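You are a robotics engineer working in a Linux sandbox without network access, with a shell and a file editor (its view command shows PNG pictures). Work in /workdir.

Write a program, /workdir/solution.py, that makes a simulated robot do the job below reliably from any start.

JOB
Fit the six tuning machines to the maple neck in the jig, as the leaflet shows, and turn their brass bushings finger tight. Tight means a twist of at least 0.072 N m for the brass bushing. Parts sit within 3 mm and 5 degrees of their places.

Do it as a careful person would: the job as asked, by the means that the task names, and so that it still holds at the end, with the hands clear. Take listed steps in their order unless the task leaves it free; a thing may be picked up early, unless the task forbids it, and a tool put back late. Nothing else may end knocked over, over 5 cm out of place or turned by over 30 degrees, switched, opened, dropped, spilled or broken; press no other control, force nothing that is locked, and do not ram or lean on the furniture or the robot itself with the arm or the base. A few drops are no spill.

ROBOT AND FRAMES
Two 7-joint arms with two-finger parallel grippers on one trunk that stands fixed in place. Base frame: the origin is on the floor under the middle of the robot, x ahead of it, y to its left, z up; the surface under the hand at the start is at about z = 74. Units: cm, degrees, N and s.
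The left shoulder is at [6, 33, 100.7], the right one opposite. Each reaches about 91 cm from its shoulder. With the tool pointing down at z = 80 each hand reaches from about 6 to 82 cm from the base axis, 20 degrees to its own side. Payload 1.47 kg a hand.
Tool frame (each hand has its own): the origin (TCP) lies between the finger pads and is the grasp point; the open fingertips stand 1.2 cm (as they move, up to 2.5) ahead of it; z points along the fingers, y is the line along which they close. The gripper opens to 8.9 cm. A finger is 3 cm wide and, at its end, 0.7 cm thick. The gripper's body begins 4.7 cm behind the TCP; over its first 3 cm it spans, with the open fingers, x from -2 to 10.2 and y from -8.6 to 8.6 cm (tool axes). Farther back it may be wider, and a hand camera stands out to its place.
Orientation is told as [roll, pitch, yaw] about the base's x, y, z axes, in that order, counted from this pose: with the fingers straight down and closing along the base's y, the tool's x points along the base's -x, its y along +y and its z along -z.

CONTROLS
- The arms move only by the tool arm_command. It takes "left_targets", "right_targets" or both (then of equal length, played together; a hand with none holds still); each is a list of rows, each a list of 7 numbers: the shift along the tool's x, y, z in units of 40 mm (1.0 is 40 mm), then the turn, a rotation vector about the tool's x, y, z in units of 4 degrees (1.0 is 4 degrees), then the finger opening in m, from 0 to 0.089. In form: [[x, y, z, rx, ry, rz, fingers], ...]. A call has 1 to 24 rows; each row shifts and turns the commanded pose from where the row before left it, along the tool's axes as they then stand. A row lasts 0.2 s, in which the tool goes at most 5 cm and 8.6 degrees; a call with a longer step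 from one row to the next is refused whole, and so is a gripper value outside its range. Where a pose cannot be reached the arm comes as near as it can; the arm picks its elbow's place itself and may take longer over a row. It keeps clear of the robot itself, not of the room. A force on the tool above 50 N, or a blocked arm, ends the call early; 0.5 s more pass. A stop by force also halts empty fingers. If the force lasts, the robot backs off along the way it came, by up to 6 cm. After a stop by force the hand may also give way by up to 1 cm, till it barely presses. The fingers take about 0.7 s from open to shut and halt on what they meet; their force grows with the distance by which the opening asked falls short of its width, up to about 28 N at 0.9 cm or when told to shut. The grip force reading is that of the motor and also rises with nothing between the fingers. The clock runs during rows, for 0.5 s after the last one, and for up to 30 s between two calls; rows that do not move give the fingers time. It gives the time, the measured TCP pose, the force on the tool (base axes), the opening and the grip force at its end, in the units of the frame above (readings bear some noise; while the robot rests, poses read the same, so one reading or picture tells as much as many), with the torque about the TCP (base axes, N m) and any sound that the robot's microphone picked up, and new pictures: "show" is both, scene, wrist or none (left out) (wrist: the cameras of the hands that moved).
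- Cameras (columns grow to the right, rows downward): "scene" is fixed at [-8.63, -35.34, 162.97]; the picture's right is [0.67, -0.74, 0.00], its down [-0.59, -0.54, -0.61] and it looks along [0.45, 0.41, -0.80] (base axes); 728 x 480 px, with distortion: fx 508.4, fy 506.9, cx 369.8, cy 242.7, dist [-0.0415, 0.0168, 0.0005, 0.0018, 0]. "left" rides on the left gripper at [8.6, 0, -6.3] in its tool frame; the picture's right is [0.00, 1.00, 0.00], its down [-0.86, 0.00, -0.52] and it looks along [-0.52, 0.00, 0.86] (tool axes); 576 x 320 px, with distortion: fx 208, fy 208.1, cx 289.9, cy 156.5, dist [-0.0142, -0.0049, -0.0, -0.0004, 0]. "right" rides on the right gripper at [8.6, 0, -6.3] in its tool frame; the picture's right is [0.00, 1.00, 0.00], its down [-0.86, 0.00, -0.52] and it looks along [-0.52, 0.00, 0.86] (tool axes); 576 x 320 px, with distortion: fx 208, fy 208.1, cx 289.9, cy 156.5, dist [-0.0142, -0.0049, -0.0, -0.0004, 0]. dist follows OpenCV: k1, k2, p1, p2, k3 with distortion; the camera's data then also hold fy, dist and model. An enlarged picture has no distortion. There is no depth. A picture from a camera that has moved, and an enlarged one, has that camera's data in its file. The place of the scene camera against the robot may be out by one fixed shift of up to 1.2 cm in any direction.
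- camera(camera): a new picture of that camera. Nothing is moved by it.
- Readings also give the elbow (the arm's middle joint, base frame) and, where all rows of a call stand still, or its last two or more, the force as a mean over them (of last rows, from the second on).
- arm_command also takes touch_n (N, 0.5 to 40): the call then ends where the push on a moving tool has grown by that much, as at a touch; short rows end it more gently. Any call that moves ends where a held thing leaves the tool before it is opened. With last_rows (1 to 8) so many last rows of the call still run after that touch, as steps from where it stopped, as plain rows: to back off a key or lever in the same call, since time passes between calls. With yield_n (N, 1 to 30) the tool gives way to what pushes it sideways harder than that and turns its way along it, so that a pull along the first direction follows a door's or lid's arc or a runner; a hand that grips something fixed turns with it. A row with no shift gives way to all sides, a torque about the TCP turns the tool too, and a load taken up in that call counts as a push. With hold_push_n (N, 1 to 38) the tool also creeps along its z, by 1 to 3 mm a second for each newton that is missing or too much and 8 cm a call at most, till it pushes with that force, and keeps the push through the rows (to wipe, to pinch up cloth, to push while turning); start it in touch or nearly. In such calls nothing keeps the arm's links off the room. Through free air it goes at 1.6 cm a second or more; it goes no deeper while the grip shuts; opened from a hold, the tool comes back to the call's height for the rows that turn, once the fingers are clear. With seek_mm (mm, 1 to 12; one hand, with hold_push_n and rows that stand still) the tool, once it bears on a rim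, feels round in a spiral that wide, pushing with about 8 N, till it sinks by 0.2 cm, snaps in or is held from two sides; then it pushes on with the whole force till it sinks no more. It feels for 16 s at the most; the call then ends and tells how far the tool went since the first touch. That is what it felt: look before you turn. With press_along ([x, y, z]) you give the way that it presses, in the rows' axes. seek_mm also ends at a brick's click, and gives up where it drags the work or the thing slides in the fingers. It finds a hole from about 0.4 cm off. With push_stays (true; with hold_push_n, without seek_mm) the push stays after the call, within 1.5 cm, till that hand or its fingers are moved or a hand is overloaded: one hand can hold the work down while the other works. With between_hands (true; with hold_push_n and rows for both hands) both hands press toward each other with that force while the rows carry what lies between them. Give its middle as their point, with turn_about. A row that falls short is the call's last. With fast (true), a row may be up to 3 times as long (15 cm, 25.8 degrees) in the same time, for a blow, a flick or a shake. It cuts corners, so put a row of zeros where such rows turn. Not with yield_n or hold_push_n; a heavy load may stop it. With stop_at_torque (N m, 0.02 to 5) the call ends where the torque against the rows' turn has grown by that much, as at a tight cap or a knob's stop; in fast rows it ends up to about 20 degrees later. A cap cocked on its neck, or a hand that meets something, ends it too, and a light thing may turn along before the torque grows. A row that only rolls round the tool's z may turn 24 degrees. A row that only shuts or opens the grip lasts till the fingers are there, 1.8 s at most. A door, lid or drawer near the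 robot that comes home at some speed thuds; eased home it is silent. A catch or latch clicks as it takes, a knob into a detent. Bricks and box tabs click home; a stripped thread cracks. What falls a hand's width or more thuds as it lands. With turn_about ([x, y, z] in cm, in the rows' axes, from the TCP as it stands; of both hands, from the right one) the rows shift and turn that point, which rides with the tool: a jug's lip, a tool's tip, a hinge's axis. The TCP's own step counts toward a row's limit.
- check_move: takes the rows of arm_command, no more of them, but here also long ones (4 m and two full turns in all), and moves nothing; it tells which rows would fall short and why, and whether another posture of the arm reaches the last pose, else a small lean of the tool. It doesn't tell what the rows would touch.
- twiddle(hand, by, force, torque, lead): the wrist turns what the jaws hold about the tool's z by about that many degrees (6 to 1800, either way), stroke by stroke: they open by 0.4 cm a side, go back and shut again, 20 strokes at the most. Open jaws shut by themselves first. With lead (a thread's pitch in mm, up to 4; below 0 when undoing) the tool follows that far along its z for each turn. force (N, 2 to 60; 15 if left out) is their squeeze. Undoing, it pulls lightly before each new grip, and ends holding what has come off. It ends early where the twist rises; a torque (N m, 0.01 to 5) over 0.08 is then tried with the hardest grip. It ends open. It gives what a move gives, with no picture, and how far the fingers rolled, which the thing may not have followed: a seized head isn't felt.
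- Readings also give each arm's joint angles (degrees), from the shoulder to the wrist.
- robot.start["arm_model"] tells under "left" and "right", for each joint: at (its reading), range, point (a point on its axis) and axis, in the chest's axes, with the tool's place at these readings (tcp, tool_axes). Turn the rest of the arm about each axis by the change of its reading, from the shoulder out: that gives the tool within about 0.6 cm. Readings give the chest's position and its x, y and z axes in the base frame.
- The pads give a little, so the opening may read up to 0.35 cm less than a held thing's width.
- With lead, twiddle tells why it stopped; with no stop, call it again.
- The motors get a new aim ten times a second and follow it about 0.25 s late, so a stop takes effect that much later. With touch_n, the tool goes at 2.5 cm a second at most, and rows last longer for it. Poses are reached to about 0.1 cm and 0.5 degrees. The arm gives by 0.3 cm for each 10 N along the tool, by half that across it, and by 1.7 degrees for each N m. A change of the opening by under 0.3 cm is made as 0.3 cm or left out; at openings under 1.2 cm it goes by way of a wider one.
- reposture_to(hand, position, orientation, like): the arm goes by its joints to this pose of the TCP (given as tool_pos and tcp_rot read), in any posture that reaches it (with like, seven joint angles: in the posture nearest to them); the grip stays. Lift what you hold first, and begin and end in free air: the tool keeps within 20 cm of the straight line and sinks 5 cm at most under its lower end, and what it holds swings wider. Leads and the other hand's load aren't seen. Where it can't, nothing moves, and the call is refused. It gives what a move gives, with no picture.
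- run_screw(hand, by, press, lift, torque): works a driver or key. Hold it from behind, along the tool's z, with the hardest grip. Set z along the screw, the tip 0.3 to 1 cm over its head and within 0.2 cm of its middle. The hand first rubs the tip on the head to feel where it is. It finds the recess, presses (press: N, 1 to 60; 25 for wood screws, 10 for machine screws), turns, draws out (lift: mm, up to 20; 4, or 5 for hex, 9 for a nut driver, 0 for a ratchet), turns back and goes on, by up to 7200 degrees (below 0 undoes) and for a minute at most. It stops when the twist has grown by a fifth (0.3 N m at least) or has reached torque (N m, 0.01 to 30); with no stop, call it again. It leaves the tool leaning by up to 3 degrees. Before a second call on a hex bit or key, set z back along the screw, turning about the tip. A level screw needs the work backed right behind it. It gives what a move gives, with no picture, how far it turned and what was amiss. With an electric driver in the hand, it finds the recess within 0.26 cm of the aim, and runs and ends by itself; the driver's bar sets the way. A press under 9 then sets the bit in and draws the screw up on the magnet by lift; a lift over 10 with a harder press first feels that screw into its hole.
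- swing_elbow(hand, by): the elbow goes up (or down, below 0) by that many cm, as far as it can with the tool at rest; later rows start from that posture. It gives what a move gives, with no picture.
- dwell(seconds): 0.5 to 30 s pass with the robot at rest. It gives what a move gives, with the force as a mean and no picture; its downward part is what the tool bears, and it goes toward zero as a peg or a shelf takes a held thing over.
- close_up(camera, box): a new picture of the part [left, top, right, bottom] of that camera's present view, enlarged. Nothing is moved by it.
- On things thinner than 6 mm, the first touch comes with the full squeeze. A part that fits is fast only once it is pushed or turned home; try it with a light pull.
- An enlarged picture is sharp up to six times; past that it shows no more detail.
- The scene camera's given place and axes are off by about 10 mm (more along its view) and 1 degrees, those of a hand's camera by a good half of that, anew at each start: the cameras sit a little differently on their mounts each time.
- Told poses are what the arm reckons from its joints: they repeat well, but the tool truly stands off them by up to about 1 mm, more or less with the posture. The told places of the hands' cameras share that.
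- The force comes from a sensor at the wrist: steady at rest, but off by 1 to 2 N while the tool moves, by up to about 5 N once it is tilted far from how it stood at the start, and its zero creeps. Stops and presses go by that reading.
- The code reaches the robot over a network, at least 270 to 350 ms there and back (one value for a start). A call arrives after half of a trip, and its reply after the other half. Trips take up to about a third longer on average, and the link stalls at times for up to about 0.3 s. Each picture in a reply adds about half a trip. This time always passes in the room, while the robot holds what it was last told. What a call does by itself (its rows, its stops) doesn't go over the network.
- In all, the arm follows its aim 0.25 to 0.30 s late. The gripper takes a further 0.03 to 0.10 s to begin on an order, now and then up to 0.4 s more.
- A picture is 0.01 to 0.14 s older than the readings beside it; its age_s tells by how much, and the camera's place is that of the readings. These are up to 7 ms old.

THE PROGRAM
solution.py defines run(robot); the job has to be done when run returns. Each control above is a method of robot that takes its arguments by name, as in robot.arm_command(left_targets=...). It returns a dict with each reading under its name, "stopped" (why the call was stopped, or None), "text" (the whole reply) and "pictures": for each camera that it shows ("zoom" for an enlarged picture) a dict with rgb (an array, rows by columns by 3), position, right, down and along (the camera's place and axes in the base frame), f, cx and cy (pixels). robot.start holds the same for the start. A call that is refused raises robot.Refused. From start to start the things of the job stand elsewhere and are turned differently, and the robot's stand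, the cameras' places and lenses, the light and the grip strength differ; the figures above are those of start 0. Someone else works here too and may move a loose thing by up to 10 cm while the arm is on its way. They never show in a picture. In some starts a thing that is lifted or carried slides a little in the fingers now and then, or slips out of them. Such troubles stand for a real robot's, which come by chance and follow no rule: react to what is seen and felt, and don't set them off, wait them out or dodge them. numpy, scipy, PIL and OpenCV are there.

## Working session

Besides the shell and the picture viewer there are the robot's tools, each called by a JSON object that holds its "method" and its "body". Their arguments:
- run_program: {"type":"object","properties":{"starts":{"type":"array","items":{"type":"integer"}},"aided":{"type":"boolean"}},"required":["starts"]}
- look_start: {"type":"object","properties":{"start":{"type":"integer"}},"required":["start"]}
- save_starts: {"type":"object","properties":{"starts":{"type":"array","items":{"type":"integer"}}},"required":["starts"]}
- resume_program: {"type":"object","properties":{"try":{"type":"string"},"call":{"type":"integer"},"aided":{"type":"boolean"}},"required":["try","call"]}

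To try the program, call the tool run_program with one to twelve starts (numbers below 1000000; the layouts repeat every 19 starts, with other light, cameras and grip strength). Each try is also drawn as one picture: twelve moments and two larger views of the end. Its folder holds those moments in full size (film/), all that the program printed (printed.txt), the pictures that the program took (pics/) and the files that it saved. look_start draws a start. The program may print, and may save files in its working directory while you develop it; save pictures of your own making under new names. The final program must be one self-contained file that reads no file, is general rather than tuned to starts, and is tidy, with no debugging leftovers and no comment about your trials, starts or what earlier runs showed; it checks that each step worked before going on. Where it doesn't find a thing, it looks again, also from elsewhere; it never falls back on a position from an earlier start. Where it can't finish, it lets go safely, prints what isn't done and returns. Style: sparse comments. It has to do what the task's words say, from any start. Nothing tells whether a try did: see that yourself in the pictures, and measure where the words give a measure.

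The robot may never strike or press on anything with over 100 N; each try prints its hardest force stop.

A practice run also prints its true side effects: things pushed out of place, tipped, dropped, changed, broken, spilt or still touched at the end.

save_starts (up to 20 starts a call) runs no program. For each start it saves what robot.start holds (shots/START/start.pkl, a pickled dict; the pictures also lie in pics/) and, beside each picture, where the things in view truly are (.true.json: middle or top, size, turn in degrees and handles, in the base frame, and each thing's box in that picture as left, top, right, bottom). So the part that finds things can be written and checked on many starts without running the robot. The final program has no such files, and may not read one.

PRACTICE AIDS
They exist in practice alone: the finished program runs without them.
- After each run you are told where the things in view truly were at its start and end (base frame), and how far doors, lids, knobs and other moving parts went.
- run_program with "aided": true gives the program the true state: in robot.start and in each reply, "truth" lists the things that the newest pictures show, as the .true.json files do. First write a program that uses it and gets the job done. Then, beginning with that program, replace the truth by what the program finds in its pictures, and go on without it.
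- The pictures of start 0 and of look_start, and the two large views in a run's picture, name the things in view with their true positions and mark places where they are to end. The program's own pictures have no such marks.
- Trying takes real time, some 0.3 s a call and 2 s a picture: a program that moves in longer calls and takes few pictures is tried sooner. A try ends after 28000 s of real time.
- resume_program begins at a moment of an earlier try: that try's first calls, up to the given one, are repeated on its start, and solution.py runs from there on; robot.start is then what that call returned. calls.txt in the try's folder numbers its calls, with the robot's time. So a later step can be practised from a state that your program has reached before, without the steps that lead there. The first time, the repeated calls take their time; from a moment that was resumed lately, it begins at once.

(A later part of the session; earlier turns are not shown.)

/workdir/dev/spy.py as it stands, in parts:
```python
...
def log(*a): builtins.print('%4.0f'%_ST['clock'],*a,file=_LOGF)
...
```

{"method": "run_program", "body": {"starts": [8,1,3,0], "aided": true}}

```text
start 8: the program ran to its end; ended at 1439 s after 784 calls; force stops 0; side effects: none; picture: runs/018_start8/film.png
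truly, at the start (base frame, cm): maple neck middle [32.6, 39.8, 75.4], turned -85.0 degrees; tuning machine middle [50.6, 0.5, 75.9], turned 163.0 degrees; tuning machine middle [34.1, 4.3, 75.9], turned -93.0 degrees; tuning machine middle [55.2, -19.5, 75.9], turned 113.0 degrees; tuning machine middle [64.1, -2.9, 75.9], turned -168.0 degrees; tuning machine middle [38.0, -21.8, 75.9], turned -118.0 degrees; tuning machine middle [29.1, -19.3, 75.9], turned 27.0 degrees; brass bushing middle [44.7, -14.0, 74.7], turned 69.0 degrees; brass bushing middle [50.7, -10.2, 74.7], turned -156.0 degrees; brass bushing middle [43.4, -4.1, 74.7], turned 2.0 degrees; brass bushing middle [40.1, 7.5, 74.7], turned 33.0 degrees; brass bushing middle [48.4, -17.0, 74.7], turned -97.0 degrees; brass bushing middle [53.9, -5.1, 74.7], turned 69.0 degrees; leaflet middle [68.6, 28.1, 87.3], turned -89.0 degrees; small peg board middle [33.5, -6.0, 74.9], turned -90.0 degrees
truly, at the end (base frame, cm): maple neck middle [48.5, 34.6, 79.0], turned -90.0 degrees; tuning machine middle [52.1, 12.9, 78.3], turned -93.0 degrees; tuning machine middle [52.1, 16.7, 78.3], turned -92.0 degrees; tuning machine middle [44.9, 17.2, 78.3], turned 90.0 degrees; tuning machine middle [52.1, 9.1, 78.3], turned -90.0 degrees; tuning machine middle [44.9, 13.4, 78.3], turned 89.0 degrees; tuning machine middle [44.9, 9.6, 78.3], turned 90.0 degrees; brass bushing middle [48.4, 0.6, 74.7], turned -112.0 degrees; brass bushing middle [43.4, -2.0, 74.7], turned -51.0 degrees; brass bushing middle [50.6, 17.0, 78.9], turned -14.0 degrees; brass bushing middle [40.1, 7.5, 74.7], turned 33.0 degrees; brass bushing middle [45.9, -7.0, 74.7], turned -56.0 degrees; brass bushing middle [50.6, 13.2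, 78.9], turned 41.0 degrees
146 a tuning machine has moved; trying again
158 a tuning machine is not where it was; trying again
216 the tuning machine slipped out of the fingers; trying again
227 a tuning machine is not where it was; trying again
518 a bushing has moved; trying again
535 a bushing has moved; trying again
931 the bushing does not come tight; trying again
948 the bushing is not on its post; trying again
993 the bushing does not go over the post; trying again
1052 the bushing does not go over the post; trying again
1082 the bushing slipped out of the fingers; trying again
1093 a bushing is not where it was; trying again
1268 the bushing does not go over the post; trying again
1320 the bushing does not go over the post; trying again
1372 the bushing does not go over the post; trying again
1424 the bushing does not go over the post; trying again
1436 bushing 2 failed again and again; not done: bushing 2, bushing 3, bushing 4, bushing 5, bushing 6
clock 1439 real 1996

start 1: the program ran to its end; ended at 604 s after 317 calls; force stops 0; side effects: none; picture: runs/018_start1/film.png
truly, at the start (base frame, cm): maple neck middle [38.5, 40.4, 75.4], turned -87.0 degrees; tuning machine middle [40.9, -22.5, 75.9], turned 135.0 degrees; tuning machine middle [47.7, -7.8, 75.9], turned 154.0 degrees; tuning machine middle [73.7, -2.0, 75.9], turned 45.0 degrees; tuning machine middle [54.7, 2.6, 75.9], turned -129.0 degrees; tuning machine middle [40.3, 6.8, 75.9], turned 21.0 degrees; tuning machine middle [60.8, -7.2, 75.9], turned -173.0 degrees; brass bushing middle [45.5, 24.2, 74.7], turned -14.0 degrees; brass bushing middle [73.8, -14.1, 74.7], turned 145.0 degrees; brass bushing middle [48.5, -2.0, 74.7], turned 24.0 degrees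; brass bushing middle [66.0, -7.8, 74.7], turned 111.0 degrees; brass bushing middle [34.2, -18.9, 74.7], turned 17.0 degrees; brass bushing middle [46.9, -17.1, 74.7], turned -85.0 degrees; small peg board middle [38.5, -6.0, 74.9], turned -90.0 degrees; leaflet middle [71.7, 27.0, 87.3], turned -87.0 degrees
truly, at the end (base frame, cm): maple neck middle [53.6, 34.7, 79.0], turned -90.0 degrees; tuning machine middle [49.9, 13.5, 78.3], turned 91.0 degrees; tuning machine middle [49.9, 17.3, 78.3], turned 91.0 degrees; tuning machine middle [49.9, 9.7, 78.3], turned 90.0 degrees; tuning machine middle [57.1, 16.8, 78.3], turned -90.0 degrees; tuning machine middle [57.1, 13.0, 78.3], turned -90.0 degrees; tuning machine middle [57.1, 9.2, 78.3], turned -90.0 degrees; brass bushing middle [40.5, 5.7, 74.7], turned 106.0 degrees; brass bushing middle [73.8, -14.1, 74.7], turned 145.0 degrees; brass bushing middle [48.5, -2.0, 74.7], turned 24.0 degrees; brass bushing middle [66.0, -7.8, 74.7], turned 111.0 degrees; brass bushing middle [34.2, -18.9, 74.7], turned 17.0 degrees; brass bushing middle [46.9, -17.1, 74.7], turned -85.0 degrees
343 no free way for the right arm; trying again
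387 no free way for the right arm; trying again
592 the left arm did not get where it was sent (it fell short); trying again
593 the left arm did not get where it was sent (it fell short); trying again
594 the left arm did not get where it was sent (it fell short); trying again
595 the left arm did not get where it was sent (it fell short); trying again
596 the left arm did not get where it was sent (it fell short); trying again
598 the left arm did not get where it was sent (it fell short); trying again
599 the left arm did not get where it was sent (it fell short); trying again
600 the left arm did not get where it was sent (it fell short); trying again
601 the left arm did not get where it was sent (it fell short); trying again
602 the left arm did not get where it was sent (it fell short); trying again
602 bushing 1 failed again and again; not done: bushing 1, bushing 2, bushing 3, bushing 4, bushing 5, bushing 6
clock 604 real 643

start 3: the program ran to its end; ended at 2236 s after 1225 calls; force stops 0; side effects: none; picture: runs/018_start3/film.png
truly, at the start (base frame, cm): maple neck middle [52.6, 40.3, 75.4], turned 85.0 degrees; tuning machine middle [66.5, -23.1, 75.9], turned -107.0 degrees; tuning machine middle [49.4, -32.0, 75.9], turned -119.0 degrees; tuning machine middle [76.4, -14.6, 75.9], turned 57.0 degrees; tuning machine middle [77.4, -31.1, 75.9], turned -115.0 degrees; tuning machine middle [63.4, -8.6, 75.9], turned 125.0 degrees; tuning machine middle [85.5, -11.0, 75.9], turned 93.0 degrees; brass bushing middle [50.8, 1.6, 74.7], turned 15.0 degrees; brass bushing middle [55.5, -23.0, 74.6], turned -14.0 degrees; brass bushing middle [42.9, -24.7, 74.7], turned 61.0 degrees; brass bushing middle [44.8, -5.9, 74.7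], turned -124.0 degrees; brass bushing middle [57.8, -14.2, 74.7], turned 95.0 degrees; brass bushing middle [57.7, -18.3, 74.7], turned -127.0 degrees; small peg board middle [49.4, -16.5, 74.9], turned -86.0 degrees; leaflet middle [83.6, 16.1, 87.3], turned -87.0 degrees
truly, at the end (base frame, cm): maple neck middle [63.5, 24.6, 79.0], turned -90.0 degrees; tuning machine middle [67.1, -0.9, 78.3], turned -92.0 degrees; tuning machine middle [59.9, -0.3, 78.3], turned 87.0 degrees; tuning machine middle [67.1, 2.9, 78.3], turned -93.0 degrees; tuning machine middle [59.9, 3.5, 78.3], turned 87.0 degrees; tuning machine middle [67.1, 6.7, 78.3], turned -92.0 degrees; tuning machine middle [59.9, 7.3, 78.3], turned 87.0 degrees; brass bushing middle [65.6, 7.0, 78.9], turned 160.0 degrees; brass bushing middle [61.4, -0.6, 78.9], turned 36.0 degrees; brass bushing middle [61.4, 3.2, 78.9], turned 47.0 degrees; brass bushing middle [65.6, -0.6, 78.9], turned -166.0 degrees
613 the bushing does not go over the post; trying again
848 the bushing does not come tight; trying again
1124 the bushing does not come tight; trying again
1425 the bushing does not come tight; trying again
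1675 the bushing does not come tight; trying again
2183 the bushing does not come tight; trying again
clock 2236 real 3663

start 0: the program ran to its end; ended at 1564 s after 938 calls; force stops 0; side effects: none; picture: runs/018_start0/film.png
truly, at the start (base frame, cm): maple neck middle [30.7, 23.9, 75.4], turned -93.0 degrees; tuning machine middle [38.6, -10.4, 75.9], turned 80.0 degrees; tuning machine middle [23.8, -32.4, 75.9], turned 95.0 degrees; tuning machine middle [66.8, -18.4, 75.9], turned 140.0 degrees; tuning machine middle [54.3, -31.7, 75.9], turned -34.0 degrees; tuning machine middle [57.4, -8.9, 75.9], turned 169.0 degrees; tuning machine middle [50.5, -15.1, 75.9], turned 114.0 degrees; brass bushing middle [42.7, -33.1, 74.7], turned 171.0 degrees; brass bushing middle [41.7, -16.6, 74.7], turned -98.0 degrees; brass bushing middle [22.4, -4.9, 74.7], turned -60.0 degrees; brass bushing middle [42.1, -27.1, 74.7], turned 109.0 degrees; brass bushing middle [23.0, 13.6, 74.7], turned 94.0 degrees; brass bushing middle [42.1, -20.3, 74.7], turned -83.0 degrees; leaflet middle [63.5, 23.2, 87.3], turned -88.0 degrees; small peg board middle [28.5, -16.0, 74.9], turned -90.0 degrees
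truly, at the end (base frame, cm): maple neck middle [43.5, 24.6, 79.0], turned -90.0 degrees; tuning machine middle [47.1, 6.7, 78.3], turned -93.0 degrees; tuning machine middle [39.9, 3.4, 78.3], turned 91.0 degrees; tuning machine middle [47.1, -0.9, 78.3], turned -93.0 degrees; tuning machine middle [39.9, 7.2, 78.3], turned 91.0 degrees; tuning machine middle [47.1, 2.9, 78.3], turned -93.0 degrees; tuning machine middle [39.9, -0.4, 78.3], turned 89.0 degrees; brass bushing middle [41.1, -16.8, 74.7], turned -147.0 degrees; brass bushing middle [45.6, 7.0, 78.9], turned -110.0 degrees; brass bushing middle [45.6, 3.2, 78.9], turned -98.0 degrees; brass bushing middle [43.6, -9.3, 74.7], turned 174.0 degrees; brass bushing middle [45.6, -0.6, 78.9], turned 24.0 degrees; brass bushing middle [38.6, -11.8, 74.7], turned 40.0 degrees; small peg board middle [28.5, -16.0, 74.9], turned -90.0 degrees
191 the tuning machine slipped out of the fingers; trying again
247 the tuning machine slipped out of the fingers; trying again
294 the tuning machine does not go into its pocket; trying again
369 the tuning machine slipped out of the fingers; trying again
377 a tuning machine is not where it was; trying again
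451 the tuning machine does not go into its pocket; trying again
780 the bushing does not come tight; trying again
1153 the bushing does not come tight; trying again
1167 the bushing is not on its post; trying again
1206 the bushing does not go over the post; trying again
1256 the bushing does not go over the post; trying again
1305 the bushing does not go over the post; trying again
1354 the bushing does not go over the post; trying again
1404 the bushing does not go over the post; trying again
1450 the bushing does not go over the post; trying again
1500 the bushing does not go over the post; trying again
1549 the bushing does not go over the post; trying again
1561 bushing 3 failed again and again; not done: bushing 3, bushing 4, bushing 5, bushing 6
clock 1564 real 2334
```

```bash
cd /workdir; cat > dev/lg.sh <<'E'
#!/bin/bash
# lg.sh run from to [nomv]
awk -v a=$2 -v b=$3 '$1>=a && $1<=b' /workdir/runs/$1/log.txt | { [ -n "$4" ] && grep -v '   mv' || cat; } | sed -e 's/J [-0-9 ]*w/w/' -e 's/; the commanded.*//' -e "s/('mapl'[^)]*) *//" -e 's/stopped in row/row/' -e 's/  */ /g' | grep -v 'truth *$' | cut -c1-190
E
chmod +x dev/lg.sh; dev/lg.sh 018_start0 640 800
```

```text
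 644 mv r [45.55 6.93 82.14] [-4.6 0. 0. ] u130 w 2.23 F [-0.6, -0.2, 0.3] M [0.03, -0.09, 0.0] miss [-0.04 -0.04 0.03] 
 648 mv r [45.58 6.93 82.08] [115.4 -0.1 -0.1] u-110 w 1.2 F [-0.5, 0.3, -0.1] M [-0.01, -0.13, -0.01] miss [ 0.01 -0.02 -0.05] 
 653 mv r [45.61 6.99 82.07] [-4.7 0.2 -0.2] u130 w 2.23 F [-1.1, -0.6, 0.4] M [0.07, -0.16, 0.01] miss [0.02 0.02 0.03] 
 657 mv r [45.58 6.97 82.06] [115.5 -0.1 0. ] u-110 w 1.2 F [-0.5, 0.2, 0.5] M [0.08, -0.14, 0.0] miss [-0.02 -0.01 0. ] 
 661 mv r [45.58 6.96 81.97] [-4.7 0. 0.2] u130 w 2.23 F [-0.9, -0.4, 0.5] M [0.04, -0.12, 0.0] miss [-0.01 -0.01 -0.01] 
 666 mv r [45.57 6.95 81.97] [115.2 -0.1 -0.1] u-110 w 1.2 F [-0.6, 0.2, -0.5] M [0.08, -0.17, 0.02] miss [-0.02 -0.02 -0. ] 
 670 mv r [45.57 7.02 81.91] [-5. -0.1 -0.2] u129 w 2.23 F [-0.8, -0.3, 0.4] M [0.03, -0.13, 0.01] miss [-0.02 0.05 -0. ] 
 674 mv r [45.56 6.98 81.93] [115.3 0.3 0. ] u-110 w 1.2 F [-0.7, -0.5, 0.2] M [0.11, -0.18, 0.0] miss [-0.02 -0.02 0.02] 
 679 mv r [45.6 6.97 81.84] [-4.6 -0.2 -0. ] u130 w 2.23 F [-0.9, -0.7, 0.5] M [0.09, -0.13, 0.01] miss [ 0.01 -0. -0. ] 
 683 mv r [45.56 6.96 81.85] [115.6 -0.2 -0.1] u-110 w 1.2 F [-0.7, 0.3, -0.2] M [0.08, -0.16, 0.02] miss [-0.04 -0.01 0.01] 
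 687 mv r [45.58 6.97 81.83] [-4.3 0.1 0. ] u130 w 2.23 F [-1.3, -0.3, 0.0] M [0.04, -0.19, 0.0] miss [-0.01 -0. 0.05] 
 691 mv r [45.56 6.99 81.81] [115. -0.2 0.1] u-110 w 1.2 F [-0.5, -0.3, 0.1] M [0.1, -0.1, 0.01] miss [-0.03 0.02 0.01] 
 695 mv r [45.66 6.97 81.67] [-4.7 -0.2 -0. ] u130 w 2.23 F [-0.9, -0.9, 0.2] M [0.12, -0.12, 0.0] miss [ 0.07 -0. -0.07] 
 697 mv r [45.61 6.97 81.66] [-56.2 0. -0.3] u79 w 1.2 F [-1.1, -0.8, 0.7] M [0.1, -0.15, -0.06] miss [-0.02 -0. -0.05] ['row 5 (right hand): the torque grew by the amount asked
 699 mv r [45.59 6.99 81.68] [-58. 0.1 -0.3] u77 w 1.2 F [-0.9, -0.3, 0.4] M [0.03, -0.14, -0.06] miss [-0.02 0.02 0.02] ['row 4 (right hand): the torque grew by the amount asked
 700 mv r [45.59 6.99 81.68] [-58.4 0.1 -0.3] u76 w 1.2 F [-0.8, -0.6, 0.5] M [0.06, -0.11, 0.01] miss [0. 0. 0.] ['row 3 (right hand): the torque grew by the amount asked
 702 mv r [45.59 6.98 81.68] [-60.7 0.1 -0.3] u74 w 1.2 F [-0.8, -0.7, 0.3] M [0.12, -0.1, -0.07] miss [ 0. -0.01 0. ] ['row 4 (right hand): the torque grew by the amount asked
 703 mv r [45.59 6.98 81.68] [-61.1 0.1 -0.3] u74 w 1.2 F [-0.7, -1.1, 0.5] M [0.16, -0.09, -0.07] miss [0. 0. 0.] ['row 3 (right hand): the torque grew by the amount asked
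 705 mv r [45.56 6.99 81.75] [-0.8 0. -0.2] u134 w 2.32 F [-0.9, -0.7, 0.4] M [0.08, -0.14, 0.0] miss [-0.03 0.02 0.01] 
 706 mv r [45.56 7. 81.75] [-2.5 0.1 -0.1] u132 w 1.2 F [-2.0, -0.6, 0.2] M [0.12, -0.19, -0.03] miss [-0.02 0.02 0.01] ['row 3 (right hand): the torque grew by the amount asked
 708 mv r [45.58 7. 81.76] [-4.8 0.1 -0.1] u130 w 1.2 F [-1.3, -0.8, 0.2] M [0.09, -0.15, -0.03] miss [0.02 0. 0.01] ['row 4 (right hand): the torque grew by the amount asked
 709 mv r [45.58 7. 81.76] [-5.6 0.1 -0.1] u129 w 1.2 F [-1.1, -1.0, 0.2] M [0.13, -0.16, 0.0] miss [0. 0. 0.] ['row 3 (right hand): the torque grew by the amount asked
 711 mv r [45.59 7. 81.76] [-6.6 0.1 -0.1] u128 w 1.2 F [-1.2, -0.9, 0.4] M [0.11, -0.18, -0.02] miss [0.01 0. 0. ] ['row 4 (right hand): the torque grew by the amount asked
 712 mv r [45.6 6.99 81.76] [-7.7 0.1 -0.1] u127 w 1.2 F [-0.8, -0.4, 0.0] M [0.06, -0.15, 0.02] miss [ 0.01 -0.01 0. ] ['row 3 (right hand): the torque grew by the amount asked
 714 mv r [45.6 6.99 81.76] [-7.7 0.1 -0.1] u127 w 2.23 F [-0.8, -0.8, 0.2] M [0.1, -0.12, 0.01] miss [0.01 0.02 0.02] 
 715 mv r [45.59 6.99 81.75] [-8.7 0.2 -0.1] u126 w 1.2 F [-2.1, -0.3, 0.7] M [0.12, -0.13, -0.01] miss [-0.01 0.01 0. ] ['row 3 (right hand): the torque grew by the amount asked
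 717 mv r [45.65 6.97 81.76] [-9.7 0.2 -0.1] u125 w 1.2 F [-1.1, -0.6, 0.5] M [0.12, -0.16, -0.05] miss [ 0.06 -0.02 0.01] ['row 3 (right hand): the torque grew by the amount asked
 718 mv r [45.65 6.97 81.76] [-10. 0.2 -0.1] u125 w 1.2 F [-0.9, -0.7, 0.7] M [0.1, -0.11, -0.02] miss [0. 0. 0.] ['row 3 (right hand): the torque grew by the amount asked
 720 mv r [45.65 6.97 81.76] [-10.4 0.2 -0.1] u124 w 1.2 F [-1.0, -0.3, 0.7] M [0.06, -0.14, -0.03] miss [0. 0. 0.] ['row 3 (right hand): the torque grew by the amount asked
 721 mv r [45.65 6.97 81.76] [-10.7 0.2 -0.1] u124 w 1.2 F [-1.2, -0.5, 0.7] M [0.06, -0.17, -0.05] miss [0. 0. 0.] ['row 3 (right hand): the torque grew by the amount asked
 722 mv r [45.65 6.96 81.76] [-10.7 0.2 -0.1] u124 w 2.32 F [-0.9, -0.6, 0.7] M [0.07, -0.13, 0.0] miss [ 0.06 -0.01 0.02] 
 724 mv r [45.63 6.97 81.75] [-12. 0.2 0. ] u123 w 1.2 F [-2.1, -1.1, 1.1] M [0.05, -0.17, 0.07] miss [0.01 0. 0. ] ['row 3 (right hand): the torque grew by the amount asked
 725 mv r [45.63 6.97 81.75] [-12.3 0.3 -0. ] u123 w 1.2 F [-1.2, -1.0, 0.1] M [0.11, -0.11, 0.02] miss [0. 0. 0.] ['row 1 (right hand): the torque grew by the amount asked
 726 mv r [45.64 6.96 81.75] [-12.6 0.3 0. ] u122 w 1.2 F [-1.3, -0.6, 0.6] M [0.07, -0.18, -0.01] miss [ 0.01 -0.01 0. ] ['row 3 (right hand): the torque grew by the amount asked
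 728 mv r [45.64 6.96 81.75] [-12.9 0.2 0. ] u122 w 1.2 F [-1.5, -1.0, 0.5] M [0.12, -0.2, -0.04] miss [0. 0. 0.] ['row 3 (right hand): the torque grew by the amount asked
 729 mv r [45.65 6.96 81.75] [-13.3 0.2 0. ] u122 w 1.2 F [-1.1, -0.8, 0.4] M [0.07, -0.17, -0.01] miss [0.01 0. 0. ] ['row 3 (right hand): the torque grew by the amount asked
 731 mv r [45.65 6.96 81.75] [-13.3 0.2 0. ] u122 w 2.32 F [-0.8, -0.7, 0.4] M [0.09, -0.12, 0.0] miss [ 0.06 -0.01 0.01] 
 732 mv r [45.51 7.02 81.71] [-14. 0.2 -0.1] u121 w 1.2 F [-2.1, -1.2, 1.4] M [0.11, -0.11, 0.01] miss [-0.11 0.05 -0.03] ['row 3 (right hand): the torque grew by the amount asked
 734 mv r [45.54 7.01 81.71] [-14.5 0.2 -0.1] u120 w 1.2 F [-1.3, -0.6, 0.7] M [0.12, -0.16, -0.03] miss [ 0.03 -0.01 0. ] ['row 3 (right hand): the torque grew by the amount asked
 735 mv r [45.54 7.01 81.71] [-14.8 0.3 -0.1] u120 w 1.2 F [-0.9, -0.9, 0.4] M [0.13, -0.11, -0.02] miss [0. 0. 0.] ['row 3 (right hand): the torque grew by the amount asked
 736 mv r [45.54 7.01 81.71] [-15.1 0.3 -0.1] u120 w 1.2 F [-1.3, -0.7, 0.9] M [0.09, -0.18, -0.01] miss [0. 0. 0.] ['row 3 (right hand): the torque grew by the amount asked
 738 mv r [45.54 7.01 81.71] [-15.4 0.3 -0.1] u119 w 1.2 F [-1.3, -0.5, 0.5] M [0.06, -0.18, -0.02] miss [0. 0. 0.] ['row 3 (right hand): the torque grew by the amount asked
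 739 mv r [45.61 6.93 81.72] [-15.4 0.3 -0.1] u120 w 2.32 F [-1.0, -0.7, 0.4] M [0.08, -0.14, -0.01] miss [ 0.02 -0.04 -0.02] 
 741 mv r [45.58 6.98 81.73] [-16.2 0.3 0. ] u119 w 1.2 F [-2.3, -0.4, 0.5] M [0.12, -0.14, 0.05] miss [-0.02 0.03 0. ] ['row 3 (right hand): the torque grew by the amount asked
 742 mv r [45.6 6.97 81.73] [-16.5 0.4 0. ] u119 w 1.2 F [-1.1, -0.9, 0.6] M [0.13, -0.14, 0.01] miss [ 0.02 -0.01 0. ] ['row 3 (right hand): the torque grew by the amount asked
 743 mv r [45.6 6.98 81.73] [-16.7 0.4 0. ] u118 w 1.2 F [-1.2, -1.0, 0.5] M [0.13, -0.16, -0.02] miss [0. 0.01 0. ] ['row 3 (right hand): the torque grew by the amount asked
 745 mv r [45.61 6.97 81.73] [-17.3 0.4 -0. ] u118 w 1.2 F [-1.0, -0.6, 0.7] M [0.08, -0.17, 0.0] miss [ 0.01 -0.01 0. ] ['row 3 (right hand): the torque grew by the amount asked
 746 mv r [45.61 6.97 81.73] [-17.5 0.4 -0. ] u118 w 1.2 F [-1.3, -0.8, 0.3] M [0.1, -0.18, -0.02] miss [0. 0. 0.] ['row 3 (right hand): the torque grew by the amount asked
 748 mv r [45.57 6.99 81.73] [-17.5 -0.1 -0.2] u117 w 2.32 F [-0.9, -0.3, 0.3] M [0.03, -0.14, 0.0] miss [-0.02 0.02 -0.01] 
 749 mv r [45.61 6.96 81.73] [-19.5 -0.1 -0.2] u115 w 1.24 F [-2.2, -0.2, 0.7] M [0.09, -0.19, 0.1] miss [ 0.03 -0.02 -0. ] ['row 3 (right hand): the torque grew by the amount asked
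 750 mv r [45.62 6.98 81.75] [-19.5 -0.1 -0.2] u115 w 1.24 F [-1.2, -0.7, 0.6] M [0.1, -0.17, 0.03] miss [0.01 0.02 0.02] ['row 3 (right hand): the torque grew by the amount asked
 752 mv r [45.61 6.98 81.75] [-19.8 -0.1 -0.2] u115 w 1.24 F [-1.0, -0.6, 0.9] M [0.08, -0.14, 0.02] miss [-0.01 0. 0. ] ['row 3 (right hand): the torque grew by the amount asked
 753 mv r [45.61 6.98 81.75] [-20. -0.1 -0.2] u115 w 1.24 F [-1.1, -1.0, 0.5] M [0.13, -0.16, 0.0] miss [0. 0. 0.] ['row 3 (right hand): the torque grew by the amount asked
 754 mv r [45.61 6.98 81.75] [-20.1 -0.1 -0.2] u114 w 1.2 F [-1.3, -0.6, 0.8] M [0.07, -0.18, 0.01] miss [0. 0. 0.] ['row 3 (right hand): the torque grew by the amount asked
 756 mv r [45.61 6.98 81.75] [-20.1 -0.1 -0.2] u114 w 2.32 F [-0.7, -0.7, 0.2] M [0.08, -0.11, 0.01] miss [0.02 0.01 0.01] 
 758 mv r [45.58 6.99 81.75] [-22. -0.1 -0.2] u113 w 1.24 F [-1.3, -0.5, 0.6] M [0.08, -0.14, 0.07] miss [-0.02 0.01 0. ] ['row 3 (right hand): the torque grew by the amount asked
 759 mv r [45.59 6.99 81.75] [-22.1 -0.1 -0.2] u112 w 1.24 F [-0.7, -0.8, 0.3] M [0.09, -0.1, 0.04] miss [0.01 0. 0. ] ['row 3 (right hand): the torque grew by the amount asked
 760 mv r [45.59 6.99 81.75] [-22.3 -0.1 -0.2] u112 w 1.24 F [-0.8, -0.2, 0.2] M [0.03, -0.13, 0.04] miss [0. 0. 0.] ['row 3 (right hand): the torque grew by the amount asked
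 762 mv r [45.59 6.99 81.75] [-22.6 -0.1 -0.2] u112 w 1.24 F [-0.9, -0.4, 0.3] M [0.05, -0.13, 0.04] miss [0. 0. 0.] ['row 3 (right hand): the torque grew by the amount asked
 763 mv r [45.6 6.98 81.75] [-22.6 -0.1 -0.2] u112 w 1.24 F [-0.9, -0.5, 0.4] M [0.06, -0.14, 0.03] miss [ 0.01 -0.01 0. ] ['row 3 (right hand): the torque grew by the amount asked
 765 mv r [45.6 6.98 81.75] [-22.5 -0.1 -0.2] u112 w 2.32 F [-0.8, -0.5, 0.6] M [0.06, -0.11, 0.0] miss [0.01 0.01 0.01] 
 766 mv r [45.6 6.98 81.75] [-22.5 -0.1 -0.2] u112 w 1.24 F [-1.1, -0.6, 0.7] M [0.08, -0.18, 0.07] miss [0. 0. 0.01] ['row 2 (right hand): the torque grew by the amount asked
 768 mv r [45.61 6.98 81.75] [-22.8 -0.1 -0.2] u112 w 1.24 F [-1.2, -0.7, 0.9] M [0.1, -0.18, 0.03] miss [0.01 0. 0. ] ['row 3 (right hand): the torque grew by the amount asked
 769 mv r [45.61 6.98 81.75] [-22.8 -0.1 -0.2] u112 w 1.24 F [-0.9, -0.5, 0.7] M [0.07, -0.14, 0.03] miss [0. 0. 0.] ['row 3 (right hand): the torque grew by the amount asked
 770 mv r [45.61 6.98 81.75] [-22.8 -0.2 -0.2] u112 w 1.24 F [-0.8, -0.7, 0.7] M [0.1, -0.13, 0.02] miss [0. 0. 0.] ['row 3 (right hand): the torque grew by the amount asked
 772 mv r [45.61 6.98 81.75] [-22.9 -0.2 -0.1] u112 w 1.24 F [-1.0, -0.6, 0.2] M [0.08, -0.15, 0.02] miss [0. 0. 0.] ['row 3 (right hand): the torque grew by the amount asked
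 773 mv r [45.61 6.98 81.75] [-22.8 -0.2 -0.1] u112 w 2.32 F [-0.9, -0.6, 0.3] M [0.08, -0.13, 0.0] miss [0.02 0.01 0.01] 
 775 mv r [45.61 6.98 81.75] [-22.6 -0.1 -0.1] u112 w 1.24 F [-1.3, -0.7, 0.7] M [0.1, -0.18, 0.06] miss [0.01 0. 0. ] ['row 2 (right hand): the torque grew by the amount asked
 776 mv r [45.61 6.98 81.75] [-22.8 -0.1 -0.1] u112 w 1.24 F [-1.1, -0.8, 0.6] M [0.11, -0.13, 0.03] miss [0. 0. 0.] ['row 2 (right hand): the torque grew by the amount asked
 777 mv r [45.61 6.98 81.75] [-22.8 -0.1 -0.1] u112 w 1.24 F [-0.9, -0.4, 0.3] M [0.05, -0.12, 0.02] miss [0. 0. 0.] ['row 3 (right hand): the torque grew by the amount asked
 778 mv r [45.61 6.98 81.75] [-22.9 -0.2 -0.1] u112 w 1.24 F [-1.0, -0.4, 0.7] M [0.05, -0.15, 0.02] miss [0. 0. 0.] ['row 3 (right hand): the torque grew by the amount asked
 780 mv r [45.61 6.98 81.75] [-23. -0.2 -0.1] u111 w 1.24 F [-1.2, -0.5, 0.7] M [0.08, -0.14, 0.02] miss [0. 0. 0.] ['row 3 (right hand): the torque grew by the amount asked
 780 PRINT the bushing does not come tight; trying again
 781 mv r [45.61 6.97 81.75] [-23. -0.2 -0.1] u112 w 2.32 F [-1.0, -0.3, 0.6] M [0.04, -0.13, 0.01] miss [ 0. -0.01 0. ] 
 782 mv r [45.56 6.98 85.55] [-23. -0.2 -0.1] u111 w 2.32 F [-0.6, -0.8, 0.7] M [0.11, -0.1, -0.01] miss [-0.05 0.01 0.05] 
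 782 STEP fit_bushing (0,) call 460 real 989
 785 mv r [ 34.09 -22.01 102.01] [-48.5 -0.1 0.3] u110 w 2.32 F [-1.1, -0.4, 1.1] M [0.05, -0.16, -0.01] miss [ 0.09 -0.01 0.01] 
 787 mv r [ 34.01 -21.95 102. ] [-48.5 -0.1 -0. ] u110 w 2.32 F [-0.8, -0.6, 0.5] M [0.07, -0.11, 0.0] miss [0.01 0.05 0. ] 
 790 mv r [45.59 6.93 84.83] [-22.9 0.1 0.1] u112 w 2.32 F [-1.2, -0.6, 0.6] M [0.08, -0.18, 0.0] miss [ 0. -0.03 -0.02] 
 790 truth ('bras', [45.6, 7.0, 78.9], -111.0, 0)
 790 pic 107 sight_bushing
 790 fit <genexpr> [107] 0.81 [45.6 6.98 78.4 ] y161.9 t0.4 d [ 0.01 0.03 -0.49] [ 0.1 -0.3 -35.4]
 790 fit <genexpr> [107] 0.82 [45.61 6.98 78.38] y-141.3 t0.1 d [ 0.02 0.02 -0.51] [-0.1 -0.1 1.4]
 790 fit <genexpr> [107] 0.71 [45.6 6.98 78.43] y-95.6 t0.2 d [ 0.01 0.03 -0.46] [-0.2 -0.1 27.1]
 792 mv r [45.59 6.92 82.19] [-22.9 0. 0. ] u112 w 2.32 F [-1.1, -0.3, 0.3] M [0.03, -0.17, 0.01] miss [ 0. -0.04 0.04] 
 794 mv r [45.6 6.95 81.5 ] [-22.9 0.1 -0. ] u112 w 2.32 F [-1.0, -0.7, 1.4] M [0.08, -0.13, -0.01] miss [ 0.01 -0.01 0.35] ["row 9 (right hand): the force on the tool changed by as much as 
 796 mv r [45.59 6.94 82.02] [-22.9 0.1 -0. ] u112 w 2.32 F [-1.2, -0.4, 0.5] M [0.06, -0.18, -0.01] miss [-0.01 -0.01 0.02] 
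 797 mv r [45.58 6.94 81.78] [-21.7 0.1 0. ] u113 w 2.32 F [-1.4, -0.7, 0.6] M [0.11, -0.2, -0.01] miss [-0.01 -0.02 0.01] 
 799 mv r [45.57 6.97 81.77] [-22.6 0.1 0.1] u112 w 1.24 F [-1.5, -0.5, 0.8] M [0.1, -0.18, 0.01] miss [-0.01 0.02 -0.01] ['row 3 (right hand): the torque grew by the amount asked
 800 mv r [45.57 6.96 81.77] [-23.1 0.1 0.1] u112 w 1.24 F [-0.7, -0.9, 0.7] M [0.11, -0.16, 0.02] miss [ 0. -0.01 0. ] ['row 3 (right hand): the torque grew by the amount asked
```

```bash
cd /workdir; dev/lg.sh 018_start0 172 300 | grep -v 'pic \|fit sight_jig' | cut -c1-170
```

```text
 172 mv r [45.62 6.94 81.29] [-89.7 -0.6 -0.1] u45 w 0.55 F [-0.1, -0.7, 1.0] M [0.06, 0.0, 0.01] miss [-0. 0.03 0.45] ["row 9 (right hand): the force on the tool changed
 173 mv r [45.62 6.95 81.28] [-89.7 -0.6 -0.1] u45 w 1.79 F [-0.2, -0.6, 0.6] M [0.09, -0.04, 0.01] miss [ 0. 0.01 -0.01] 
 174 mv r [45.63 6.87 84.75] [-89.8 -0.5 0. ] u45 w 1.79 F [-0.1, -0.5, 0.2] M [0.09, -0.03, 0.0] miss [ 0.01 -0.08 -0.03] 
 174 fit seated [32] 1.00 [45.65 6.92 76.57] y-90.4 t0.9 d [ 0.05 -0.02 0. ] [ 0.8 -0.4 -0.4]
 174 STEP fit_tuner (1,) call 91 real 189
 177 mv r [56.18 -7.88 85.91] [-24.5 0.2 0.4] u129 w 1.79 F [-0.4, -0.9, 0.6] M [0.13, -0.08, 0.01] miss [-0.08 -0.04 0.01] 
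 180 mv r [57.78 -7.39 85.87] [-90.1 0. -0.1] u64 w 1.79 F [-0.2, -0.6, 0.5] M [0.08, -0.04, 0.0] miss [ 0.04 -0.16 -0.03] 
 180 identify tuning machine [33, 34] 0.98 [57.95 -7.49 74.22] y169.2 t0.4 foot 74.21
 184 mv r [57.95 -7.53 81.79] [-10.8 0. -0.1] u143 w 1.79 F [0.1, -0.5, 0.4] M [0.08, 0.01, -0.01] miss [-0. -0.04 -0.01] 
 184 fit pick [35] 0.93 [57.98 -7.51 74.17] y169.2 t0.0 d [ 0.03 -0.02 0. ] [-0. 0. -0.]
 186 mv r [57.9 -7.5 81.06] [-10.9 0. -0.1] u143 w 1.79 F [-0.2, -0.5, 0.3] M [0.08, -0.04, 0.01] miss [-0.08 0.01 -0.04] 
 188 mv r [57.98 -7.46 78.72] [-10.9 0. -0.1] u143 w 1.79 F [-0.6, -0.8, 0.6] M [0.12, -0.08, 0.0] miss [-0. 0.05 -0.08] 
 189 mv r [58.01 -7.49 78.87] [-10.9 0. -0.1] u143 w 1.79 F [-0.2, -0.9, 0.4] M [0.13, -0.03, -0.01] miss [0.03 0.02 0.07] 
 190 mv r [58.01 -7.49 78.85] [-10.9 0. -0.1] u143 w 0.55 F [-0.5, -1.0, 0.1] M [0.14, -0.07, 0.0] miss [0.01 0.01 0.01] 
 191 mv r [58.01 -7.46 81.8 ] [-10.9 0. -0.1] u143 w 0.0 F [-0.3, -0.8, -0.1] M [0.11, -0.05, 0.0] miss [ 0.01 0.04 -0.04] 
 191 PRINT the tuning machine slipped out of the fingers; trying again
 192 mv r [58.02 -7.48 81.81] [-10.9 0. -0.1] u143 w 1.79 F [-0.5, -0.7, 0.7] M [0.1, -0.07, 0.01] miss [ 0.01 -0. -0.01] 
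 194 mv r [58.01 -7.48 81.8 ] [-10.9 0. -0.1] u143 w 2.28 F [-0.4, -0.8, 0.4] M [0.12, -0.06, 0.02] miss [-0. -0. -0.02] 
 195 mv r [58. -7.57 85.52] [-10.9 -0.1 0. ] u143 w 2.28 F [-0.3, -1.0, -0.1] M [0.14, -0.06, 0.0] miss [-0.01 -0.09 0.02] 
 195 STEP fit_tuner (1,) call 105 real 210
 197 mv r [56.31 -7.93 85.91] [-24.7 -0.1 0. ] u129 w 2.28 F [-0.2, -0.7, 0.3] M [0.09, -0.03, 0.0] miss [-0.02 -0.08 0.01] 
 200 mv r [57.84 -7.22 85.89] [-89.7 0.1 -0. ] u64 w 2.28 F [-0.2, -0.8, 0.3] M [0.11, -0.04, 0.0] miss [ 0.03 0.02 -0.01] 
 200 identify tuning machine [36, 37] 0.99 [57.94 -7.49 74.19] y169.5 t0.4 foot 74.18
 204 mv r [57.95 -7.48 81.85] [-10.3 0. -0.1] u143 w 1.79 F [-0.5, -0.9, 0.4] M [0.11, -0.07, 0.01] miss [-0. 0.02 0.05] 
 204 fit pick [38] 0.96 [57.97 -7.51 74.17] y169.2 t0.0 d [ 0.01 -0.01 0. ] [-0. 0. -0.3]
 205 mv r [57.98 -7.48 81.07] [-11. 0. -0.1] u143 w 1.79 F [-0.5, -1.0, 0.3] M [0.16, -0.07, 0.0] miss [ 0.01 0.03 -0.03] 
 207 mv r [57.97 -7.46 78.72] [-11. 0. -0.1] u143 w 1.79 F [-0.4, -0.8, 0.3] M [0.12, -0.07, 0.0] miss [-0. 0.05 -0.08] 
 208 mv r [58.03 -7.58 78.86] [-10.6 0. 0.6] u144 w 1.79 F [-0.3, -1.5, 0.0] M [0.18, -0.04, 0.0] miss [ 0.06 -0.07 0.06] 
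 209 mv r [57.98 -7.41 78.81] [-10.6 0.1 0.3] u143 w 1.79 F [-0.1, -0.8, 0.1] M [0.12, -0.01, 0.01] miss [0.01 0.1 0.01] 
 210 mv r [57.94 -7.49 78.77] [-10.6 0. -0.1] u143 w 1.79 F [-0.4, -0.7, 0.3] M [0.11, -0.07, 0.0] miss [-0.03 0.02 -0.03] 
 212 mv r [57.92 -7.49 78.74] [-10.6 0.1 -0.1] u143 w 0.55 F [-0.3, -1.0, 0.5] M [0.14, -0.05, 0.0] miss [-0.04 0.01 -0.05] 
 213 mv r [57.93 -7.53 81.78] [-10.7 0.1 -0.1] u143 w 0.55 F [-0.1, -1.1, -0.2] M [0.14, -0.02, 0.0] miss [-0.01 -0.04 0.02] 
 219 mv r [49.85 -0.42 88.19] [176.5 0. -0.1] u-40 w 0.55 F [-0.4, -0.8, 0.1] M [0.12, -0.06, -0.01] miss [0.13 0.03 0.05] 
 222 mv r [45.61 3.17 86.04] [90.3 0. -0.1] u-132 w 0.55 F [-0.5, -0.7, 0.2] M [0.1, -0.08, 0.01] miss [ 0. 0.08 -0.1 ] 
 222 truth ('tuni', [47.1, 3.0, 83.2], -89.0, 0)
 222 fit gauge [39] 0.90 [45.63 3.21 81.47] y-90.5 t0.8 d [ 0.01 -0.03 -0. ] [0.4 0.7 0.7]
 224 mv r [45.59 3.06 85.76] [90.9 -0.4 0.3] u-131 w 0.55 F [-0.7, -0.5, 0.0] M [0.06, -0.11, 0.0] miss [-0.01 0.02 0.01] 
 226 mv r [45.59 2.96 82.11] [90.9 -0.3 0.3] u-131 w 0.55 F [-0.3, -1.0, -0.3] M [0.15, -0.05, 0.01] miss [-0.01 -0.08 0.06] 
 226 truth ('tuni', [47.1, 2.8, 79.2], -89.0, 1)
 226 fit gauge [40] 0.92 [45.6 3.01 77.49] y-89.6 t0.6 d [ 0.01 0. -0. ] [ 0.1 0.3 -0.4]
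 227 mv r [45.6 3.06 81.92] [90.4 -1. 0.3] u-131 w 0.55 F [-0.5, -1.1, 0.1] M [0.16, -0.08, 0.01] miss [ 0.01 -0.01 0.02] 
 230 mv r [45.61 3.07 81.16] [90.4 -1. 0.2] u-131 w 0.55 F [-0.4, -0.9, 0.4] M [0.15, -0.1, 0.01] miss [0.02 0. 0.41] ["row 8 (right hand): the force on the tool changed 
 231 mv r [45.61 3.07 81.15] [90.4 -1. 0.2] u-131 w 1.79 F [-0.6, -0.9, 0.4] M [0.13, -0.1, 0.01] miss [ 0. 0. -0.01] 
 232 mv r [45.53 3.02 84.65] [90.4 -1.1 0.2] u-131 w 1.79 F [-0.6, -1.2, -0.1] M [0.17, -0.1, 0.0] miss [-0.08 -0.05 -0. ] 
 232 fit seated [41] 0.94 [45.61 3.15 76.56] y-90.0 t1.0 d [0.02 0.02 0. ] [-0.8 -0.5 -0. ]
 232 STEP fit_tuner (2,) call 129 real 255
 235 mv r [ 50.05 -16.43 86. ] [71.9 0. 0. ] u-129 w 1.79 F [-0.3, -0.7, 0.6] M [0.11, -0.07, -0.01] miss [0.05 0.06 0.1 ] 
 238 mv r [ 51.91 -16.06 85.92] [151.9 0.1 0.1] u-49 w 1.79 F [-0.5, -0.7, 0.0] M [0.09, -0.09, 0.01] miss [0.04 0.05 0.02] 
 238 identify tuning machine [42, 43] 0.95 [ 51.95 -14.77 74.2 ] y113.9 t0.6 foot 74.19
 241 mv r [ 51.93 -14.79 81.87] [113.9 -0.1 0.4] u-88 w 1.79 F [-0.7, -1.0, 0.3] M [0.14, -0.12, 0.0] miss [-0.02 -0.03 0.07] 
 241 fit pick [44] 0.92 [ 51.94 -14.67 74.17] y114.8 t0.0 d [-0.01 0.07 0. ] [-0. 0. 0.9]
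 242 mv r [ 51.9 -14.69 81.15] [114.6 -0.2 -0.1] u-87 w 1.79 F [-0.3, -0.8, 0.5] M [0.11, -0.05, 0.02] miss [-0.04 -0.02 0.05] 
 244 mv r [ 51.91 -14.68 78.85] [115.1 0.3 -0.2] u-87 w 1.79 F [-0.2, -0.8, 0.4] M [0.12, -0.03, 0.0] miss [-0.03 -0.01 0.05] 
 246 mv r [ 51.9 -14.69 78.84] [115.1 0.3 -0.1] u-87 w 0.55 F [-0.3, -0.8, 0.2] M [0.11, -0.04, 0.0] miss [-0.02 -0.02 0.01] 
 247 mv r [ 51.92 -14.67 81.8 ] [115.1 0.3 -0.1] u-87 w 0.16 F [-0.4, -0.8, 0.4] M [0.1, -0.07, 0.0] miss [ 0.01 0.01 -0.03] 
 247 PRINT the tuning machine slipped out of the fingers; trying again
 248 mv r [ 51.95 -14.66 81.82] [115.1 0.3 -0.2] u-87 w 1.79 F [-0.5, -0.5, 0.4] M [0.07, -0.08, 0.01] miss [0.03 0.02 0. ] 
 250 mv r [ 51.95 -14.66 81.82] [115.1 0.3 -0.2] u-87 w 2.28 F [-0.7, -0.6, 0.2] M [0.08, -0.12, 0.01] miss [0.02 0.01 0. ] 
 251 mv r [ 51.95 -14.67 85.57] [115.1 0.3 -0.2] u-87 w 2.28 F [-0.8, -0.7, -0.1] M [0.1, -0.12, 0.0] miss [ 0. -0.01 0.07] 
 251 STEP fit_tuner (2,) call 142 real 273
 253 mv r [ 49.92 -16.26 85.93] [71.4 -0.2 0. ] u-129 w 2.28 F [-0.7, -0.4, 0.5] M [0.06, -0.09, 0.01] miss [-0.03 0.07 0.03] 
 257 mv r [ 51.87 -15.98 85.89] [152.2 -0.1 0.1] u-48 w 2.28 F [-0.5, -1.1, 0.0] M [0.16, -0.09, 0.01] miss [ 0.05 -0.03 -0.01] 
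 257 identify tuning machine [45, 46] 0.94 [ 52.17 -14.66 74.2 ] y112.5 t0.4 foot 74.20
 260 mv r [ 52.21 -14.7 81.75] [112.2 0.2 0.3] u-90 w 1.79 F [-0.4, -0.6, 0.4] M [0.09, -0.08, 0.0] miss [ 0.04 -0.05 -0.05] 
 260 fit pick [47] 0.94 [ 52.13 -14.6 74.17] y113.4 t0.0 d [-0.03 0.03 0. ] [-0. 0. 0.9]
 261 mv r [ 52.11 -14.6 81.08] [113.4 -0.4 -0.1] u-88 w 1.79 F [-0.6, -0.9, 0.5] M [0.13, -0.09, 0.01] miss [-0.02 -0. -0.02] 
 263 mv r [ 52.12 -14.6 78.81] [113.4 0.2 0.2] u-89 w 1.79 F [-0.6, -0.8, 0.3] M [0.11, -0.1, 0.01] miss [-0.01 -0. 0.01] 
 264 mv r [ 52.1 -14.61 78.79] [113.4 0.2 0.2] u-89 w 0.55 F [-0.3, -0.7, 0.5] M [0.11, -0.06, 0.01] miss [-0.02 -0.01 -0.02] 
 266 mv r [ 52.09 -14.6 81.8 ] [113.4 0.2 0.2] u-89 w 0.55 F [-0.5, -1.0, -0.5] M [0.14, -0.09, 0.01] miss [-0.02 0. 0. ] 
 270 mv r [45.56 -0.61 86.13] [-90.2 0.4 0.3] u51 w 0.55 F [0.0, -0.9, 0.0] M [0.13, -0.01, 0.0] miss [-0.05 0.05 -0.06] 
 270 truth ('tuni', [47.1, -0.8, 83.3], -91.0, 0)
 270 fit gauge [48] 0.94 [45.62 -0.71 81.59] y-89.4 t0.4 d [-0.08 -0. -0. ] [-0.1 -0.2 -0.7]
 272 mv r [45.58 -0.61 85.82] [-90.6 0.4 0.4] u50 w 0.55 F [-0.2, -0.8, -0.2] M [0.11, -0.04, 0.01] miss [-0.04 -0.04 0.03] 
 274 mv r [45.59 -0.6 82.12] [-90.6 0.4 0.4] u50 w 0.55 F [-0.4, -1.0, 0.1] M [0.13, -0.05, 0.01] miss [-0.03 -0.03 0.03] 
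 274 truth ('tuni', [47.1, -0.8, 79.3], -92.0, 0)
 274 fit gauge [49] 0.92 [45.62 -0.68 77.51] y-90.0 t0.5 d [-0. 0. -0.] [-0.1 -0. 0.1]
 276 mv r [45.62 -0.58 81.89] [-90.6 0.4 -0.4] u51 w 0.55 F [-0.4, -0.7, 0.3] M [0.1, -0.07, 0.01] miss [ 0.01 0.03 -0.05] 
 277 mv r [45.6 -0.57 82.02] [-90.6 0.4 0.4] u50 w 0.55 F [-0.3, -0.7, 0.2] M [0.11, -0.04, 0.01] miss [-0.01 0.04 0.08] 
 278 mv r [45.63 -0.61 81.97] [-90.6 0.4 -0.3] u51 w 0.55 F [0.2, -0.7, -0.1] M [0.12, -0.01, 0.0] miss [0.02 0. 0.03] 
 280 mv r [45.64 -0.64 81.56] [-90.6 0.4 0. ] u51 w 0.55 F [-0.4, -1.0, 0.7] M [0.08, -0.04, 0.0] miss [ 0.03 -0.03 0.77] ["row 6 (right hand): the force on the tool chan
 281 mv r [45.62 -0.66 82.1 ] [-90.6 0.4 0. ] u51 w 0.55 F [-0.4, -0.6, -0.4] M [0.07, -0.06, 0.01] miss [-0.02 -0.02 0.04] 
 281 truth ('tuni', [47.1, -0.9, 79.2], -92.0, 0)
 281 fit gauge [50] 0.92 [45.65 -0.71 77.47] y-90.0 t0.1 d [ 0. 0. -0.] [-0. -0. 0.]
 283 mv r [45.53 -0.57 81.93] [-90.6 0.4 0. ] u50 w 0.55 F [-0.2, -0.9, -0.1] M [0.13, -0.03, 0.01] miss [-0.09 0.03 -0.01] 
 284 mv r [45.7 -0.58 81.93] [-90.6 0.4 0. ] u50 w 0.55 F [-0.5, -1.0, -0.3] M [0.15, -0.08, 0.0] miss [ 0.08 0.02 -0.01] 
 285 mv r [45.61 -0.66 81.93] [-90.6 0.4 0. ] u50 w 0.55 F [-0.5, -1.0, -0.4] M [0.15, -0.07, 0.0] miss [-0.01 -0.06 -0.01] 
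 287 mv r [45.61 -0.63 81.52] [-90.6 0.4 0. ] u50 w 0.55 F [-0.9, -1.2, 0.1] M [0.14, -0.13, 0.02] miss [-0.01 -0.03 0.73] ["row 6 (right hand): the force on the tool cha
 288 mv r [45.59 -0.63 82.07] [-90.6 0.4 0. ] u50 w 0.55 F [-0.3, -0.9, 0.1] M [0.14, -0.06, 0.01] miss [-0.02 0. 0.05] 
 288 truth ('tuni', [47.1, -0.8, 79.2], -92.0, 0)
 288 fit gauge [51] 0.92 [45.63 -0.68 77.45] y-90.0 t0.2 d [ 0. -0. -0.] [-0. 0. -0.]
 289 mv r [45.57 -0.6 81.91] [-90.6 0.4 0. ] u50 w 0.55 F [-0.2, -1.0, -0.2] M [0.15, -0.03, 0.01] miss [-0.05 -0.01 -0.03] 
 290 mv r [45.65 -0.55 82.02] [-90.6 0.4 0. ] u50 w 0.55 F [-0.3, -0.8, 0.2] M [0.11, -0.05, 0.02] miss [0.03 0.04 0.08] 
 291 mv r [45.65 -0.54 81.88] [-90.6 0.4 0. ] u50 w 0.55 F [-0.4, -0.9, 0.2] M [0.14, -0.06, 0.01] miss [ 0.03 0.05 -0.06] 
 293 mv r [45.64 -0.63 81.59] [-90.6 0.4 0. ] u50 w 0.55 F [-0.5, -1.2, 0.5] M [0.12, -0.07, 0.01] miss [ 0.02 -0.04 0.8 ] ["row 6 (right hand): the force on the tool cha
 294 mv r [45.62 -0.63 82.11] [-90.6 0.4 0. ] u50 w 0.55 F [-0.5, -1.1, -0.3] M [0.15, -0.08, 0.01] miss [-0.02 0. 0.02] 
 294 PRINT the tuning machine does not go into its pocket; trying again
 296 mv r [45.62 -0.55 85.48] [-90.6 0.4 0. ] u50 w 0.55 F [-0.3, -0.7, -0.6] M [0.09, -0.04, 0.0] miss [ 0. 0.08 -0.02] 
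 298 mv r [ 37.22 -11.66 80.81] [-86.9 -0.2 0. ] u59 w 0.55 F [-0.2, -0.6, 0.2] M [0.09, -0.03, 0.01] miss [ 0.01 -0.02 0.01] 
```

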